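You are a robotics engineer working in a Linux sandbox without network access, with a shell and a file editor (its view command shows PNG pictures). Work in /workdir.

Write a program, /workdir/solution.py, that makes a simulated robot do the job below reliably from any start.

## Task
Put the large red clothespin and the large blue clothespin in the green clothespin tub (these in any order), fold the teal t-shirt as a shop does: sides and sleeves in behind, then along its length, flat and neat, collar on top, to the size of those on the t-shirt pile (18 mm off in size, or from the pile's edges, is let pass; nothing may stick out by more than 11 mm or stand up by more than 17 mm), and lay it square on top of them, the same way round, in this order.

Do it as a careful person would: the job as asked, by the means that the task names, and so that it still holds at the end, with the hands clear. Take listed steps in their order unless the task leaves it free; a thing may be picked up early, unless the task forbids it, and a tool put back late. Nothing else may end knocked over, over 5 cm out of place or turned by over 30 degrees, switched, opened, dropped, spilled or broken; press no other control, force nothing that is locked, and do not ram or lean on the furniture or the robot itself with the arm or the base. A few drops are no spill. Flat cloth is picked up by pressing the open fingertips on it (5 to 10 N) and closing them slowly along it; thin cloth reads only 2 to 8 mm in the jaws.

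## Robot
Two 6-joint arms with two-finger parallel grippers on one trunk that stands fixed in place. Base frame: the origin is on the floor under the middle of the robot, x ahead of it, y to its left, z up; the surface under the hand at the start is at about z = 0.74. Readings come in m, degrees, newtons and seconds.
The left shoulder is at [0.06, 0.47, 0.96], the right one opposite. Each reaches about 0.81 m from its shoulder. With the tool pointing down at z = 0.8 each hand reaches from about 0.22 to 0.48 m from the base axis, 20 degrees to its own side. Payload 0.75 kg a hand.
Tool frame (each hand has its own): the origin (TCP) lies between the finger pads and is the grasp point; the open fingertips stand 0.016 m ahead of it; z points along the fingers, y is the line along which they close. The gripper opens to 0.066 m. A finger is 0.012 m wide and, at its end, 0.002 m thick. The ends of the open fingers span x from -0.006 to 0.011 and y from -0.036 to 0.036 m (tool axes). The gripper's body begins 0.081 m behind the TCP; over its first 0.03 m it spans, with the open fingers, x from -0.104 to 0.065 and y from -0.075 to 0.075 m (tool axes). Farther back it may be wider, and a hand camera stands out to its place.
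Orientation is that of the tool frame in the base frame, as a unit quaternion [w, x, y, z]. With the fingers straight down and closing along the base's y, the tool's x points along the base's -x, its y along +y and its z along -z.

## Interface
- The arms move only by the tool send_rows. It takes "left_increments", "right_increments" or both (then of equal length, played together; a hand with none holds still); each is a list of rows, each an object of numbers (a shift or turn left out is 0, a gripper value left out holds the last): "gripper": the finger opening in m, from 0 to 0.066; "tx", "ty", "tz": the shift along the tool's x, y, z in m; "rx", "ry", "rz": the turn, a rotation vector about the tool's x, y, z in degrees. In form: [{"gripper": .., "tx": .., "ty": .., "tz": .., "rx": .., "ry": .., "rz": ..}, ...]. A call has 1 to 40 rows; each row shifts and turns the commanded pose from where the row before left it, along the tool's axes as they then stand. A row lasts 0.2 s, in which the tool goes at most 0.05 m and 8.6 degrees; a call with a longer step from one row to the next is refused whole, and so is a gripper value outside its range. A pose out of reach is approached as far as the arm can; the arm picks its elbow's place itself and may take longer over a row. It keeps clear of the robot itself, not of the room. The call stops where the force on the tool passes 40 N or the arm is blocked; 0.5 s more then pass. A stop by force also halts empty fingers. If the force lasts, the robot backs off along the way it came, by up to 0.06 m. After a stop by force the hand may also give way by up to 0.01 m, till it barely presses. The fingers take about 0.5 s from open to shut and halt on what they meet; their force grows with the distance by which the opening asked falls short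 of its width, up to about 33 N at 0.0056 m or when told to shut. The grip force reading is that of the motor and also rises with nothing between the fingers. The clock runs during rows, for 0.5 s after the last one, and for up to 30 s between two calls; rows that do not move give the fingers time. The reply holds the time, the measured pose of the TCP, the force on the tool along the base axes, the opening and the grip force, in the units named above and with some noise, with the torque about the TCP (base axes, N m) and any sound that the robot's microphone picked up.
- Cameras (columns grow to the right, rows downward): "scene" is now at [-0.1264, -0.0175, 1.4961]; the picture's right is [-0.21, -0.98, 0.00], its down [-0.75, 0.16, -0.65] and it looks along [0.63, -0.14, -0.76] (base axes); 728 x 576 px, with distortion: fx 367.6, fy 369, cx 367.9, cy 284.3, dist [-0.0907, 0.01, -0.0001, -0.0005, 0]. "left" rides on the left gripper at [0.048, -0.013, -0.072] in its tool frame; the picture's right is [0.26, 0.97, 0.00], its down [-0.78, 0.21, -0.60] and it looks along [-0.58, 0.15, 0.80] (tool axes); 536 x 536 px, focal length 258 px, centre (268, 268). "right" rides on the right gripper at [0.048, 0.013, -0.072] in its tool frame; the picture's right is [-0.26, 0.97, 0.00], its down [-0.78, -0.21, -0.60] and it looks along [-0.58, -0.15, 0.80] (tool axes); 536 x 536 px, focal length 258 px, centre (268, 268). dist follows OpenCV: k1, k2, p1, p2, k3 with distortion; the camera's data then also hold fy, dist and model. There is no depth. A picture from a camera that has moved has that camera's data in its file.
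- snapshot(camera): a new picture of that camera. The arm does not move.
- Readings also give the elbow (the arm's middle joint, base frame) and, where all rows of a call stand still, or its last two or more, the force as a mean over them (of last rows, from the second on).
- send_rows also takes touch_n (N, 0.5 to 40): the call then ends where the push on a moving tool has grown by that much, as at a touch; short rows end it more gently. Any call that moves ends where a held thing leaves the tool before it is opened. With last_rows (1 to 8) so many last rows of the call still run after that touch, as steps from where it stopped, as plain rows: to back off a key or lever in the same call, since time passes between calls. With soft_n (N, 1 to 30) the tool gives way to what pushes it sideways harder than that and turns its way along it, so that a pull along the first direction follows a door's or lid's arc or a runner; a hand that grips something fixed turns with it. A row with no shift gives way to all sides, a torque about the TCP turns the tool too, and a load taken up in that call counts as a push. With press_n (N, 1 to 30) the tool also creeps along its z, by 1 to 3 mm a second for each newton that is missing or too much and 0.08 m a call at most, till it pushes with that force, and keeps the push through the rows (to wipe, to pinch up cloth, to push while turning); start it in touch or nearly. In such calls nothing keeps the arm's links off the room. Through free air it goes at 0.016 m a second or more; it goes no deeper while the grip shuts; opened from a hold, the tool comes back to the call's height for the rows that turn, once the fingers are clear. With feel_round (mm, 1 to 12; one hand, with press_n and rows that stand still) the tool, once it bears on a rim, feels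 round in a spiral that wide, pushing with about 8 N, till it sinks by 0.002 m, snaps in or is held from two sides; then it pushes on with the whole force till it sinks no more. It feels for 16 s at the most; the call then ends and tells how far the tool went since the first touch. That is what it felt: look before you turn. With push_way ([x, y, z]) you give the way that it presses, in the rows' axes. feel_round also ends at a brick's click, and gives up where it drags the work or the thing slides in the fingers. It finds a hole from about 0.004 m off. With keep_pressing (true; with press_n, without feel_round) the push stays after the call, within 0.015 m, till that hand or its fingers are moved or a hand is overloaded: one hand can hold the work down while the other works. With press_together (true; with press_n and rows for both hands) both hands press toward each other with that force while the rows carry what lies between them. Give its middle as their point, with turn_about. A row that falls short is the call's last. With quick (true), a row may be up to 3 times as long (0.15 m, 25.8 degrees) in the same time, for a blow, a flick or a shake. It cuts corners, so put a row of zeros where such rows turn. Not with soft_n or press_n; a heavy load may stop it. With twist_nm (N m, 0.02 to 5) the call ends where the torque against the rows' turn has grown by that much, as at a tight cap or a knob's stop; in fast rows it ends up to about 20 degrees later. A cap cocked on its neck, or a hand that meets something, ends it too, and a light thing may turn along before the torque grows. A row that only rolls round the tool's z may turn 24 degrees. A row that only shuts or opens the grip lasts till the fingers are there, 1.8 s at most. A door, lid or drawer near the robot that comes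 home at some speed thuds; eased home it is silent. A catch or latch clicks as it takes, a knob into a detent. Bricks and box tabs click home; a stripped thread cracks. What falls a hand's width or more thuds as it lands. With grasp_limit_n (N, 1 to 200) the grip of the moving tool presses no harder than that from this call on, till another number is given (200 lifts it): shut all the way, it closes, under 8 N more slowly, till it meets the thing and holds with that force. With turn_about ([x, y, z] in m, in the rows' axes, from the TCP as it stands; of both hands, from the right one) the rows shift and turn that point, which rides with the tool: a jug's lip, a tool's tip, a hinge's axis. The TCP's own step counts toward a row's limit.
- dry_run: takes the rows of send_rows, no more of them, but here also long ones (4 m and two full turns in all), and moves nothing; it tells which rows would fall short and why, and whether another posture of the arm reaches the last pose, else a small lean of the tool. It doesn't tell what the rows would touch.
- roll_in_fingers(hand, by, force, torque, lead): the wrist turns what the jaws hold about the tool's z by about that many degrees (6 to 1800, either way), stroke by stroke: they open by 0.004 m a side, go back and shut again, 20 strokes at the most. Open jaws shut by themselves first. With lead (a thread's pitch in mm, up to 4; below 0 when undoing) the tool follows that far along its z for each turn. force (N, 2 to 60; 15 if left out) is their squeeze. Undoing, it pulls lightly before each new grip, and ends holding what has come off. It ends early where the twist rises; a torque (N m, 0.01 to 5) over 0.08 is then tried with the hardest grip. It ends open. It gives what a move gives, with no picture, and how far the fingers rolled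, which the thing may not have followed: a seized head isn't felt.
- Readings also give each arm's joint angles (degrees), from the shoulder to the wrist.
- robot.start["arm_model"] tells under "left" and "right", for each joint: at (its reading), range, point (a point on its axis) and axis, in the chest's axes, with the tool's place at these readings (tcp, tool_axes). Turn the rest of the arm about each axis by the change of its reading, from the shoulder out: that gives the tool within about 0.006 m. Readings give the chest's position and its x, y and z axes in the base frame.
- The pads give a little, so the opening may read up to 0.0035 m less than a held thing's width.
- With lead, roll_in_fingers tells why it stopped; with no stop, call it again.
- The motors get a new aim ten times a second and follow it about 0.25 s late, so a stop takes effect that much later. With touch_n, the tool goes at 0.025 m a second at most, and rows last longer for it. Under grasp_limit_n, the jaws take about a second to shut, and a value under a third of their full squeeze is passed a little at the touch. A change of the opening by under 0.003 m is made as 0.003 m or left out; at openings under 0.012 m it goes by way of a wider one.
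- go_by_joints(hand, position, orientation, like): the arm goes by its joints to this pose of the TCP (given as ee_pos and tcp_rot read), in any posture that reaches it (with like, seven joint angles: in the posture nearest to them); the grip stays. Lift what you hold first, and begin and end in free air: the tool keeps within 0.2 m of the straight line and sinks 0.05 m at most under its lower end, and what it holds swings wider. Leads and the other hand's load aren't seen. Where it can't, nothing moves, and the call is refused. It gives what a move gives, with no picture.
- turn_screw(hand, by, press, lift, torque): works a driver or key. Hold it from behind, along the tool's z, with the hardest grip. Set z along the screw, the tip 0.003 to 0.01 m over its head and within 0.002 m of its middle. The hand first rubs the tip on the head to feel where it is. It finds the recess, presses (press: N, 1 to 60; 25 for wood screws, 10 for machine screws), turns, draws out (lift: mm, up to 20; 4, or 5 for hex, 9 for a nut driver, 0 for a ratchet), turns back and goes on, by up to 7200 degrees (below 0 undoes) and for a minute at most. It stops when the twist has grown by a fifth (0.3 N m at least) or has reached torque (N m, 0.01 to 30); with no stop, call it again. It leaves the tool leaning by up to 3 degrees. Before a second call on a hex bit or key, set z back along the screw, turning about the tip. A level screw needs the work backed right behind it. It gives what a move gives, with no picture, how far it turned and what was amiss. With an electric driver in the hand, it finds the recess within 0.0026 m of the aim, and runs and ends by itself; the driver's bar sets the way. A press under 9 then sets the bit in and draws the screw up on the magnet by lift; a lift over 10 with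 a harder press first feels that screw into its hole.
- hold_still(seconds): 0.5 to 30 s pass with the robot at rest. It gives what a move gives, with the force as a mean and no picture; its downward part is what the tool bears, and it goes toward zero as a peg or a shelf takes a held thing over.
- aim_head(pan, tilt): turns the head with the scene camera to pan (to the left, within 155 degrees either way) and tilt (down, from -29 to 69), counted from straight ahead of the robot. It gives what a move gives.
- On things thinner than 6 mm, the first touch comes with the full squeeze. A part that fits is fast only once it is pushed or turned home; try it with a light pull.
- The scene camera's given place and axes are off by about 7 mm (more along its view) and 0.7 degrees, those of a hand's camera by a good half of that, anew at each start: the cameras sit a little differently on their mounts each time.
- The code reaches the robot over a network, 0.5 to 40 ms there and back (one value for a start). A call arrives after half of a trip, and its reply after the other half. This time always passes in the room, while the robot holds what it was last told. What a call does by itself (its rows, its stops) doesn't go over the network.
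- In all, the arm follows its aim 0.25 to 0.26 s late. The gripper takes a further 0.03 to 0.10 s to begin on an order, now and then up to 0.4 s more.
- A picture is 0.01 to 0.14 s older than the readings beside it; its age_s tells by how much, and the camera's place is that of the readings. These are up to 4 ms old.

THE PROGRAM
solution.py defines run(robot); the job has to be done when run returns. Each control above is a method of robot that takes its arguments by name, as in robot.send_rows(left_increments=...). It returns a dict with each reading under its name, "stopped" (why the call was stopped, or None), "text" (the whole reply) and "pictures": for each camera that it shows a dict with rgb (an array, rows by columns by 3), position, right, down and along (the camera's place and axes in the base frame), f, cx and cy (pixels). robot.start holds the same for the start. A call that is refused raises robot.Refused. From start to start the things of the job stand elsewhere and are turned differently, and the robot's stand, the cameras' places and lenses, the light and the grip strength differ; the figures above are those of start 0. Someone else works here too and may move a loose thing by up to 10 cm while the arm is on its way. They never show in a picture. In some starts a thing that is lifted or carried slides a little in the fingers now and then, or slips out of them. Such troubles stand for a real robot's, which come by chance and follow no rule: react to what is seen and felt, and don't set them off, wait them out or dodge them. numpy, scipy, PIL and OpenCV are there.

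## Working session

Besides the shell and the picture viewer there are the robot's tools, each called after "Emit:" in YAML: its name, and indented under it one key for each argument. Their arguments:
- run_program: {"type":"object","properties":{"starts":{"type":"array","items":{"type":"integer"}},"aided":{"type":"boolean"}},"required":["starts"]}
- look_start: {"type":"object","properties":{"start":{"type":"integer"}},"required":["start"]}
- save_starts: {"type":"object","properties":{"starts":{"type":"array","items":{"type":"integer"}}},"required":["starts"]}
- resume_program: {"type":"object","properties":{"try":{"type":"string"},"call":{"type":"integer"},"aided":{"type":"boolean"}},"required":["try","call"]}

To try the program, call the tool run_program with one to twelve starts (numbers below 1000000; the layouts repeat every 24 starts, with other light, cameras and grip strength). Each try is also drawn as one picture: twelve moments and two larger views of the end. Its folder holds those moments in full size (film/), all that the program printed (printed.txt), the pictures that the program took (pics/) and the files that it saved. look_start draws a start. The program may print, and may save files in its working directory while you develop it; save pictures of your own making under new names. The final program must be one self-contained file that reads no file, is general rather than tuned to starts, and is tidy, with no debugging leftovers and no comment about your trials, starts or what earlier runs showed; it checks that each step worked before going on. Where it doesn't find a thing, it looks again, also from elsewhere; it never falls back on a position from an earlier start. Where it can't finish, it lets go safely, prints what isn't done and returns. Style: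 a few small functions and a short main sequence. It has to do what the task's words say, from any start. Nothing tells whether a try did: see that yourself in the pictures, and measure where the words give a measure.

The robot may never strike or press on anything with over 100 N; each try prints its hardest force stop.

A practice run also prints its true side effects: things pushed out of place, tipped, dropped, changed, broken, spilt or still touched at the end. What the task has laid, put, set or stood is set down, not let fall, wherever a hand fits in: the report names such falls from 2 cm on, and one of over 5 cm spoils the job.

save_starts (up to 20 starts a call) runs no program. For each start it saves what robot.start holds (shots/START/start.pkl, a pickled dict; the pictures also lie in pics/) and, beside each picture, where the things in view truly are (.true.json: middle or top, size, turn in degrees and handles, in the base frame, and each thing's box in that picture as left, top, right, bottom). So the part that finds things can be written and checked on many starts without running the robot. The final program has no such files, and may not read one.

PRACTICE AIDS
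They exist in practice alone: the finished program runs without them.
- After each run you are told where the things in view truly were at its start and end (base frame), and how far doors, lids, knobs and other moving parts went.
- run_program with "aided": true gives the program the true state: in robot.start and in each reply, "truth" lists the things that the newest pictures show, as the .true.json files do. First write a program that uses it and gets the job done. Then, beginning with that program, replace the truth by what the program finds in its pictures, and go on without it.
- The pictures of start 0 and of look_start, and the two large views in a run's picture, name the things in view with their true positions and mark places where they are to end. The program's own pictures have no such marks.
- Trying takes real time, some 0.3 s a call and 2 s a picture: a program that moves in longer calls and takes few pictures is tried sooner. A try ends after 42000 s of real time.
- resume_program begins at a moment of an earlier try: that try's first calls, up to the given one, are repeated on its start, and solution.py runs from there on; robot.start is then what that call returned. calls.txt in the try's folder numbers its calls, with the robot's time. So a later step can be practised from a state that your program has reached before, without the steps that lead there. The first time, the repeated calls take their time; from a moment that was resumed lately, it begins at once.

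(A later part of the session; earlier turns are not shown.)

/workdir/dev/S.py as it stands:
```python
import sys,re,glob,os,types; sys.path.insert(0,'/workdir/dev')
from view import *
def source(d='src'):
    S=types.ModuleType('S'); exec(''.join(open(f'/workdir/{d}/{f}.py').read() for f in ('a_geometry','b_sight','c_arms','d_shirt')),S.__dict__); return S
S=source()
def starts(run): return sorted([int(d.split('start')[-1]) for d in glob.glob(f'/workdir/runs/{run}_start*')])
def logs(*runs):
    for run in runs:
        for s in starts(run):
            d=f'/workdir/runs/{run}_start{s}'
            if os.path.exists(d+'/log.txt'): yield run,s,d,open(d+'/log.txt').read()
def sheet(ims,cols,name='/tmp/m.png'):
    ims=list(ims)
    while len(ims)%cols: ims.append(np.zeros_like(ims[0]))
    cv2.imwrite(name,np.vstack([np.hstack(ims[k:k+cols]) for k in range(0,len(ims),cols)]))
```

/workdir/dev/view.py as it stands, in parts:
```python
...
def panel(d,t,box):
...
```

View /tmp/m.png

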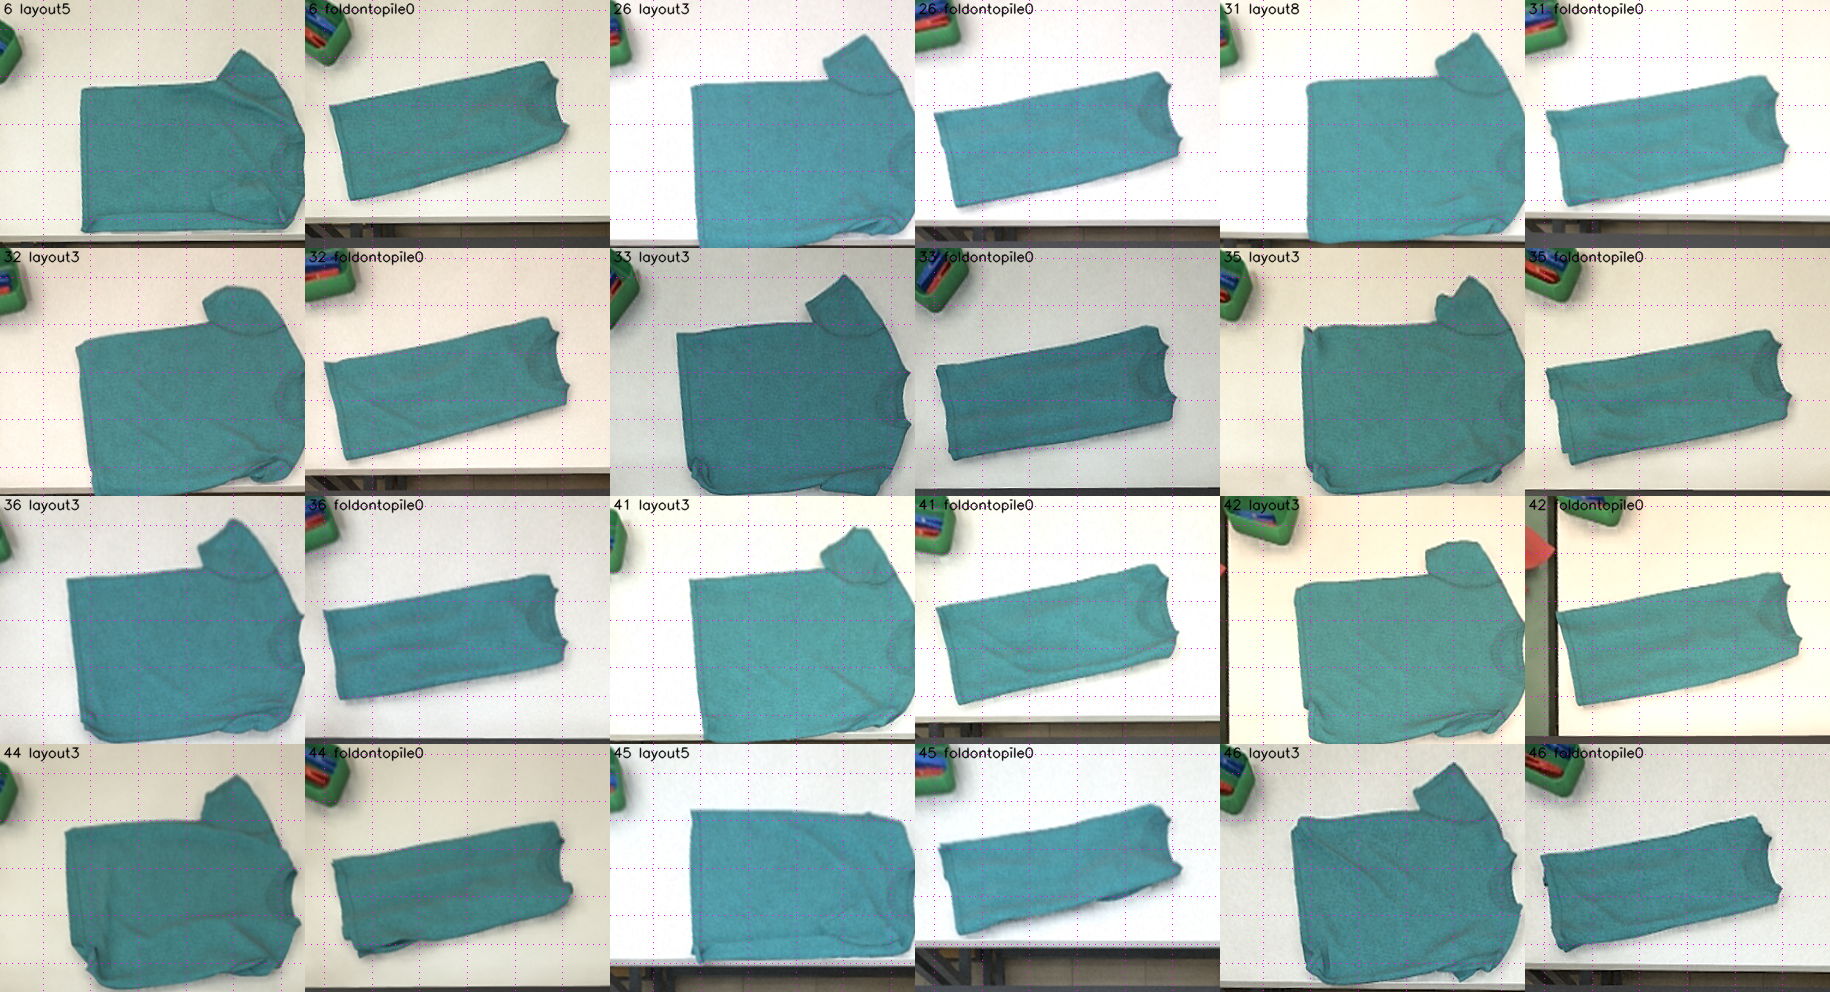

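```bash
cd /workdir && for s in 44 35 46 36 26; do echo == $s; grep -v '!!\|PILE' runs/029_start$s/log.txt | awk '/>> fold_sides/,/snap scene foldontopile0/' | cut -c1-260; done
```

```text
== 44
>> fold_sides ['S', 'pic']
<< hem_angle [-87, 0.008]
<< fold_lines [[0.41, 0.245, 0.0], -84.49, [0.439, -0.233, 0.0]]
>> pinch ['pic', {'left': [0.502, 0.238, 0.0], 'right': [0.524, -0.199, 0.0]}, {'left': -84.49, 'right': 95.51}, 0.003]
#80 t=153.9 r=1273 l [0.503 0.234 0.788] [-84   0  -1] err=[ 1 -2  5] F=[-1.0, -0.4, 2.9] w=0.0412
#80 t=153.9 r=1273 r [ 0.523 -0.194  0.785] [95  0  1] err=[-1  3  2] F=[-2.8, -0.9, 2.4] w=0.0407
#81 snap left takefarfoldL0 
<< offset [-0.001, 0.003, -0.0]
#82 snap right takefarfoldR0 
<< offset [-0.001, -0.006, -0.0]
#83 t=156.1 r=1306 l [0.509 0.231 0.759] [-85   1  -1] err=[ 9 -9 19] F=[-7.0, 3.7, 19.8] w=0.0063
#83 t=156.1 r=1306 r [ 0.527 -0.193  0.756] [95  1  2] err=[ 4 11 13] F=[-1.3, -0.1, 13.7] w=0.004
<< pinch {'left': [0.5, 0.242, 0.0], 'right': [0.523, -0.207, 0.0]}
#84 t=157.6 r=1342 l [0.451 0.238 0.893] [-85  -1   0] err=[ 2 -7 -7] F=[8.5, -6.6, -1.4] w=0.0032
#84 t=157.6 r=1342 r [ 0.49  -0.213  0.889] [96 -2  0] err=[ -4   4 -11] F=[4.6, 4.5, -2.4] w=0.0034
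#85 t=166.3 r=1530 l [0.43  0.369 0.791] [-80   0  -1] err=[-33 -13  23] F=[-7.3, -0.2, 3.2] w=0.0032
#85 t=166.3 r=1530 r [ 0.506 -0.074  0.788] [100   3   3] err=[-37   1  20] F=[-10.4, -6.7, 1.7] w=0.0034
#86 t=167.2 r=1552 l [0.462 0.373 0.768] [-80   0  -1] err=[-1 -9  0] F=[-6.6, -0.4, 2.7] w=0.0032
#86 t=167.2 r=1552 r [ 0.537 -0.068  0.767] [100   7   7] err=[-7  6 -1] F=[-13.5, -10.4, 2.9] w=0.0032
#87 snap scene foldsides0 own=[[0.426, 0.377, 0.742], [0.287, 0.338, 0.742], [0.435, 0.019, 0.747], [0.387, -0.012, 0.764]] neck=[0.464, -0.09, 0.742] open=0.49 top=0.771  [-0.006 -0.016  0.   ]
   edges fold_sides [[-90, 110], [-87, 111]]
#88 t=168.8 r=1590 l [0.462 0.375 0.768] [-80  -1  -1] err=[-1 -7 -3] F=[-4.1, -0.4, 0.3] w=0.022
#88 t=168.8 r=1590 r [ 0.539 -0.071  0.767] [100   8   7] err=[-4  4 -4] F=[-11.5, -8.0, -0.2] w=0.022
#89 t=172.4 r=1611 l [0.334 0.498 0.995] [-1  0 -1] err=[ 4 -2 -5] F=[6.7, -0.1, 1.1] w=0.022
#89 t=172.4 r=1611 r [ 0.33  -0.496  0.993] [ 0 -1  1] err=[ 0  4 -7] F=[6.9, 0.4, 0.6] w=0.022
#90 snap scene foldontopile0 own=[[0.424, 0.372, 0.742], [0.287, 0.337, 0.742], [0.435, 0.019, 0.748], [0.386, -0.012, 0.763]] neck=[0.462, -0.089, 0.742] open=0.51 top=0.768  [-0.006 -0.016  0.   ]
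== 35
>> fold_sides ['S', 'pic']
<< hem_angle [-87, 0.006]
<< fold_lines [[0.423, 0.216, 0.0], -89.9, [0.435, -0.268, 0.0]]
>> pinch ['pic', {'left': [0.514, 0.204, 0.0], 'right': [0.523, -0.235, 0.0]}, {'left': -89.9, 'right': 90.1}, 0.003]
#73 t=146.0 r=1193 l [0.514 0.2   0.786] [-89   0   0] err=[-1 -2  3] F=[-6.6, 4.5, 2.0] w=0.0411
#73 t=146.0 r=1193 r [ 0.522 -0.232  0.787] [89  0  0] err=[0 1 4] F=[-0.7, -0.8, 3.2] w=0.0403
#74 snap left takefarfoldL0 
<< offset [0.002, 0.005, -0.0]
#75 snap right takefarfoldR0 
<< offset [0.007, -0.004, -0.0]
#76 t=148.2 r=1227 l [0.524 0.199 0.759] [-90   2  -1] err=[ 7 -9 18] F=[-7.9, 4.0, 13.9] w=0.0022
#76 t=148.2 r=1227 r [ 0.534 -0.231  0.757] [90  1  1] err=[ 4  7 17] F=[-4.7, -1.0, 15.5] w=0.0056
#77 t=149.9 r=1265 l [0.515 0.207 0.772] [-90  -1   0] err=[ -1  -1 -11] F=[9.3, -5.7, -5.1] w=0.0492
#78 t=152.0 r=1316 l [0.528 0.198 0.759] [-90   2  -2] err=[ 11 -11  24] F=[-9.3, 5.3, 20.5] w=0.0059
<< pinch {'left': [0.517, 0.21, 0.0], 'right': [0.53, -0.24, 0.0]}
#79 t=153.5 r=1351 l [0.483 0.215 0.888] [-90  -1   0] err=[  0  -3 -12] F=[2.6, -2.8, -3.4] w=0.0033
#79 t=153.5 r=1351 r [ 0.481 -0.242  0.895] [90 -1  0] err=[-3  4 -5] F=[9.7, 5.8, -1.7] w=0.003
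#80 t=162.1 r=1523 l [0.412 0.366 0.802] [-80   0  -1] err=[-51 -16  33] F=[-7.2, -0.3, 2.4] w=0.003
#80 t=162.1 r=1523 r [ 0.489 -0.081  0.801] [100   1   2] err=[-54  -6  33] F=[-12.0, -8.5, 1.0] w=0.003
#81 t=163.2 r=1549 l [0.461 0.374 0.77 ] [-80   0  -1] err=[-2 -8  2] F=[-7.3, 0.5, 2.6] w=0.003
#81 t=163.2 r=1549 r [ 0.537 -0.071  0.766] [100   8   7] err=[-7  4 -2] F=[-13.2, -9.0, 2.7] w=0.003
#82 snap scene foldsides0 own=[[0.418, 0.382, 0.742], [0.323, 0.346, 0.741], [0.457, 0.024, 0.747], [0.386, -0.01, 0.745]] neck=[0.479, -0.096, 0.742] open=0.52 top=0.768  [-0.008  0.004  0.   ]
   edges fold_sides [[-89, 115], [-89, 114]]
#83 t=172.0 r=1749 l [0.406 0.365 0.795] [-80   0  -1] err=[-45 -14  27] F=[-6.9, -0.1, 2.5] w=0.003
#83 t=172.0 r=1749 r [ 0.482 -0.08   0.797] [100   1   1] err=[-50  -3  29] F=[-12.1, -8.2, 1.3] w=0.003
#84 t=173.1 r=1780 l [0.449 0.372 0.769] [-80   0  -1] err=[-2 -8  1] F=[-7.5, 0.1, 2.6] w=0.003
#84 t=173.1 r=1780 r [ 0.524 -0.073  0.768] [100   5   5] err=[-8  5  0] F=[-12.9, -9.3, 2.5] w=0.003
#85 snap scene foldsides1 own=[[0.406, 0.381, 0.742], [0.331, 0.347, 0.741], [0.466, 0.027, 0.747], [0.365, -0.02, 0.747]] neck=[0.465, -0.099, 0.742] open=0.49 top=0.769  [-0.008  0.004  0.   ]
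   edges fold_sides [[-94, 100], [-94, 99]]
#86 t=174.3 r=1813 l [0.449 0.374 0.769] [-80   0  -1] err=[-2 -6 -2] F=[-4.9, 1.7, 0.4] w=0.0222
#86 t=174.3 r=1813 r [ 0.527 -0.075  0.768] [100   6   5] err=[-4  2 -3] F=[0.3, 0.8, 0.2] w=0.0218
#87 t=177.8 r=1840 l [0.329 0.496 0.994] [ 0  0 -1] err=[-1 -4 -5] F=[4.4, 0.2, -1.3] w=0.0222
#87 t=177.8 r=1840 r [ 0.332 -0.498  0.998] [1 0 1] err=[ 2  2 -2] F=[5.9, -0.7, 1.2] w=0.0218
#88 snap scene foldontopile0 own=[[0.405, 0.379, 0.742], [0.331, 0.348, 0.741], [0.466, 0.03, 0.747], [0.365, -0.016, 0.747]] neck=[0.464, -0.094, 0.742] open=0.5 top=0.762  [-0.008  0.004  0.   ]
== 46
>> fold_sides ['S', 'pic']
<< hem_angle [-84, 0.006]
<< fold_lines [[0.426, 0.228, 0.0], -84.97, [0.473, -0.235, 0.0]]
>> pinch ['pic', {'left': [0.518, 0.222, 0.0], 'right': [0.558, -0.195, 0.0]}, {'left': -84.97, 'right': 95.03}, 0.003]
#73 t=146.4 r=1219 l [0.517 0.22  0.786] [-84   0  -1] err=[-1  0  3] F=[-4.0, 1.7, 2.2] w=0.0409
#73 t=146.4 r=1219 r [ 0.557 -0.193  0.784] [94 -1  1] err=[-1  0  1] F=[-7.5, -5.1, 1.8] w=0.0409
#74 snap left takefarfoldL0 
<< offset [-0.0, -0.001, -0.0]
#75 snap right takefarfoldR0 
<< offset [-0.002, 0.001, -0.0]
#76 t=148.6 r=1259 l [0.525 0.214 0.758] [-85   1  -2] err=[ 6 -6 17] F=[-5.3, 3.1, 14.9] w=0.0073
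#76 t=148.6 r=1259 r [ 0.564 -0.187  0.759] [95  1  2] err=[ 8  5 16] F=[2.2, 0.5, 13.4] w=0.0044
<< pinch {'left': [0.519, 0.222, 0.0], 'right': [0.557, -0.194, 0.0]}
#77 t=150.1 r=1295 l [0.479 0.225 0.892] [-85  -1  -1] err=[ 0  0 -8] F=[8.2, -5.6, -2.1] w=0.0064
#77 t=150.1 r=1295 r [ 0.519 -0.204  0.886] [95 -2  0] err=[  2   1 -14] F=[12.2, 6.5, -1.2] w=0.0042
#78 t=158.7 r=1476 l [0.418 0.37  0.801] [-80   0  -1] err=[-53 -12  33] F=[-7.2, 0.6, 1.6] w=0.0064
#78 t=158.7 r=1476 r [ 0.494 -0.049  0.799] [100   4   4] err=[-52  -6  31] F=[-13.6, -10.9, 1.8] w=0.004
#79 t=159.9 r=1508 l [0.467 0.377 0.768] [-80   0  -1] err=[-4 -5  0] F=[-8.6, 1.7, 3.2] w=0.0064
#79 t=159.9 r=1508 r [ 0.544 -0.038  0.768] [100  13  12] err=[-2  4  0] F=[1.2, 1.7, 1.4] w=0.004
#80 snap scene foldsides0 own=[[0.426, 0.395, 0.742], [0.323, 0.368, 0.742], [0.523, 0.051, 0.741], [0.397, -0.01, 0.745]] neck=[0.473, -0.075, 0.742] open=0.49 top=0.771  [-0.001  0.011  0.   ]
   edges fold_sides [[-81, 113], [-76, 113]]
#81 t=161.0 r=1537 l [0.467 0.377 0.769] [-80  -1  -1] err=[-4 -4 -2] F=[-7.3, 1.0, 1.3] w=0.0216
#81 t=161.0 r=1537 r [ 0.543 -0.039  0.766] [100  13  12] err=[-3  4 -5] F=[8.0, 8.3, -0.4] w=0.022
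#82 t=164.6 r=1563 l [0.332 0.5   0.996] [ 0  0 -1] err=[ 2  0 -4] F=[7.0, 0.5, 0.6] w=0.0216
#82 t=164.6 r=1563 r [ 0.332 -0.498  0.995] [0 0 1] err=[ 2  3 -5] F=[7.3, -1.2, 1.1] w=0.022
#83 snap scene foldontopile0 own=[[0.423, 0.394, 0.742], [0.323, 0.368, 0.742], [0.523, 0.051, 0.741], [0.396, -0.01, 0.745]] neck=[0.472, -0.076, 0.742] open=0.5 top=0.772  [-0.001  0.011  0.   ]
== 36
>> fold_sides ['S', 'pic']
<< hem_angle [-84, 0.005]
<< fold_lines [[0.415, 0.236, 0.0], -86.485, [0.454, -0.248, 0.0]]
>> pinch ['pic', {'left': [0.507, 0.228, 0.0], 'right': [0.539, -0.209, 0.0]}, {'left': -86.485, 'right': 93.515}, 0.003]
#73 t=139.8 r=1153 l [0.508 0.224 0.788] [-86   0   0] err=[ 1 -2  5] F=[-0.1, -0.3, 3.0] w=0.0415
#73 t=139.8 r=1153 r [ 0.542 -0.206  0.788] [93  0  1] err=[2 1 5] F=[0.0, 0.2, 2.2] w=0.0409
#74 snap left takefarfoldL0 
<< offset [-0.001, -0.001, -0.0]
#75 snap right takefarfoldR0 
<< offset [0.003, 0.005, -0.0]
#76 t=142.0 r=1187 l [0.515 0.221 0.757] [-87   2  -1] err=[ 9 -5 17] F=[-7.3, 4.3, 17.7] w=0.0049
#76 t=142.0 r=1187 r [ 0.549 -0.198  0.758] [93  1  1] err=[ 8  5 18] F=[-8.3, -5.1, 14.5] w=0.0055
<< pinch {'left': [0.505, 0.229, 0.0], 'right': [0.541, -0.205, 0.0]}
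#77 t=143.5 r=1222 l [0.469 0.229 0.89 ] [-87  -1   1] err=[ -1  -5 -10] F=[4.0, -2.3, -3.6] w=0.0043
#77 t=143.5 r=1222 r [ 0.496 -0.211  0.891] [93 -1  1] err=[-1  3 -9] F=[10.3, 6.3, -2.2] w=0.0032
#78 t=152.1 r=1394 l [0.43  0.371 0.791] [-80   0   0] err=[-33 -11  23] F=[-6.8, 0.5, 2.7] w=0.0043
#78 t=152.1 r=1394 r [ 0.503 -0.062  0.792] [100   4   4] err=[-38  -2  24] F=[-12.5, -9.3, 1.4] w=0.0032
#79 t=153.1 r=1420 l [0.463 0.377 0.77 ] [-80   0   0] err=[ 0 -5  2] F=[-8.7, 1.1, 1.8] w=0.0043
#79 t=153.1 r=1420 r [ 0.537 -0.058  0.768] [100   9   8] err=[-4  2  0] F=[-13.0, -9.4, 1.7] w=0.0032
#80 snap scene foldsides0 own=[[0.418, 0.388, 0.742], [0.333, 0.354, 0.742], [0.497, 0.036, 0.741], [0.38, -0.007, 0.75]] neck=[0.472, -0.089, 0.742] open=0.49 top=0.766  [0.004 0.003 0.   ]
   edges fold_sides [[-77, 115], [-77, 115]]
#81 t=154.8 r=1463 l [0.465 0.377 0.77 ] [-80   0   0] err=[ 2 -5 -1] F=[2.8, -1.9, -1.1] w=0.0223
#81 t=154.8 r=1463 r [ 0.538 -0.057  0.77 ] [100   9   9] err=[-3  3 -1] F=[-8.1, -6.6, 1.4] w=0.0223
#82 t=158.3 r=1484 l [0.332 0.497 0.997] [-1  0 -1] err=[ 2 -3 -3] F=[4.8, 0.8, 0.7] w=0.0223
#82 t=158.3 r=1484 r [ 0.332 -0.498  0.996] [0 0 1] err=[ 2  2 -4] F=[7.3, -0.7, 0.9] w=0.0223
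#83 snap scene foldontopile0 own=[[0.419, 0.387, 0.742], [0.333, 0.354, 0.742], [0.497, 0.037, 0.741], [0.379, -0.006, 0.75]] neck=[0.47, -0.087, 0.742] open=0.5 top=0.764  [0.004 0.003 0.   ]
== 26
>> fold_sides ['S', 'pic']
<< hem_angle [-87, 0.004]
<< fold_lines [[0.412, 0.214, 0.0], -88.859, [0.421, -0.272, 0.0]]
>> pinch ['pic', {'left': [0.504, 0.202, 0.0], 'right': [0.508, -0.241, 0.0]}, {'left': -88.859, 'right': 91.141}, 0.003]
#80 t=156.0 r=1281 l [0.504 0.2   0.785] [-88   0   0] err=[1 0 2] F=[-6.2, 3.6, 2.6] w=0.0414
#80 t=156.0 r=1281 r [ 0.507 -0.237  0.786] [91  0  0] err=[-1  2  3] F=[-2.7, -1.9, 2.1] w=0.0414
#81 snap left takefarfoldL0 
<< offset [0.002, -0.001, -0.0]
#82 snap right takefarfoldR0 
<< offset [0.001, 0.001, -0.0]
#83 t=158.7 r=1325 l [0.514 0.194 0.758] [-89   1  -1] err=[ 9 -5 15] F=[4.3, -2.1, 13.8] w=0.0034
#83 t=158.7 r=1325 r [ 0.515 -0.232  0.758] [91  1  1] err=[ 5  7 17] F=[-6.7, -4.0, 16.4] w=0.0057
<< pinch {'left': [0.505, 0.201, 0.0], 'right': [0.51, -0.241, 0.0]}
#84 t=160.2 r=1362 l [0.464 0.207 0.892] [-89  -1   0] err=[ 1 -1 -8] F=[10.0, -6.5, -1.5] w=0.0034
#84 t=160.2 r=1362 r [ 0.471 -0.248  0.891] [92 -1  0] err=[-1  1 -9] F=[4.8, 3.3, -4.0] w=0.003
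#85 t=168.8 r=1542 l [0.419 0.368 0.799] [-80   0   0] err=[-52 -13  31] F=[-5.2, 0.0, 2.1] w=0.0034
#85 t=168.8 r=1542 r [ 0.498 -0.073  0.801] [100   2   2] err=[-53  -5  33] F=[-11.2, -10.0, 0.9] w=0.003
#86 t=169.9 r=1571 l [0.467 0.377 0.768] [-80   0   0] err=[-4 -5  0] F=[-7.2, 1.6, 2.4] w=0.0034
#86 t=169.9 r=1571 r [ 0.544 -0.064  0.768] [100  10   9] err=[-7  4  0] F=[-12.6, -9.0, 2.6] w=0.003
#87 snap scene foldsides0 own=[[0.415, 0.382, 0.742], [0.354, 0.361, 0.741], [0.502, 0.036, 0.741], [0.39, -0.003, 0.748]] neck=[0.488, -0.095, 0.742] open=0.5 top=0.765  [ 0.004 -0.009  0.   ]
   edges fold_sides [[-86, 113], [-83, 112]]
#88 t=171.6 r=1612 l [0.468 0.378 0.768] [-80  -1  -1] err=[-3 -4 -3] F=[-4.2, 0.8, 1.1] w=0.022
#88 t=171.6 r=1612 r [ 0.544 -0.064  0.768] [100  10   9] err=[-6  4 -3] F=[-10.8, -9.3, 1.4] w=0.0217
#89 t=175.2 r=1640 l [0.333 0.497 0.995] [ 0  0 -1] err=[ 3 -3 -5] F=[6.3, 1.0, 1.9] w=0.022
#89 t=175.2 r=1640 r [ 0.33  -0.497  0.995] [1 0 1] err=[ 0  3 -5] F=[6.6, -0.1, 0.7] w=0.0217
#90 snap scene foldontopile0 own=[[0.415, 0.381, 0.742], [0.355, 0.361, 0.741], [0.502, 0.036, 0.741], [0.389, -0.002, 0.748]] neck=[0.485, -0.094, 0.742] open=0.51 top=0.76  [ 0.004 -0.009  0.   ]
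```

```bash
cd /workdir && cat > /tmp/s2.py <<'E'
import sys; sys.path.insert(0,'/workdir/dev')
from S import *
ims=[]
def enh(im):
    g=im[:,:,1].astype(np.float32); m=(im[:,:,1].astype(int)-im[:,:,2])>25
    med=np.median(g[m]); o=np.clip(128+(g/med-1)*450,0,255).astype(np.uint8); return np.dstack([o]*3)
for x in sys.argv[1:]:
    run,s,t=x.split(':'); d=f'/workdir/runs/{run}_start{s}'
    ims.append(enh(panel(d,t,(0.24,0.64,-0.17,0.43,0.001,0.748))))
sheet(ims,3)
E
python3 /tmp/s2.py 029:44:foldsides0 029:44:foldontopile0 029:35:foldsides0 029:35:foldontopile0 029:46:foldontopile0 029:36:foldontopile0 029:45:foldsides0 029:45:foldsides1 029:45:foldontopile0
```

```text
(no output)
```

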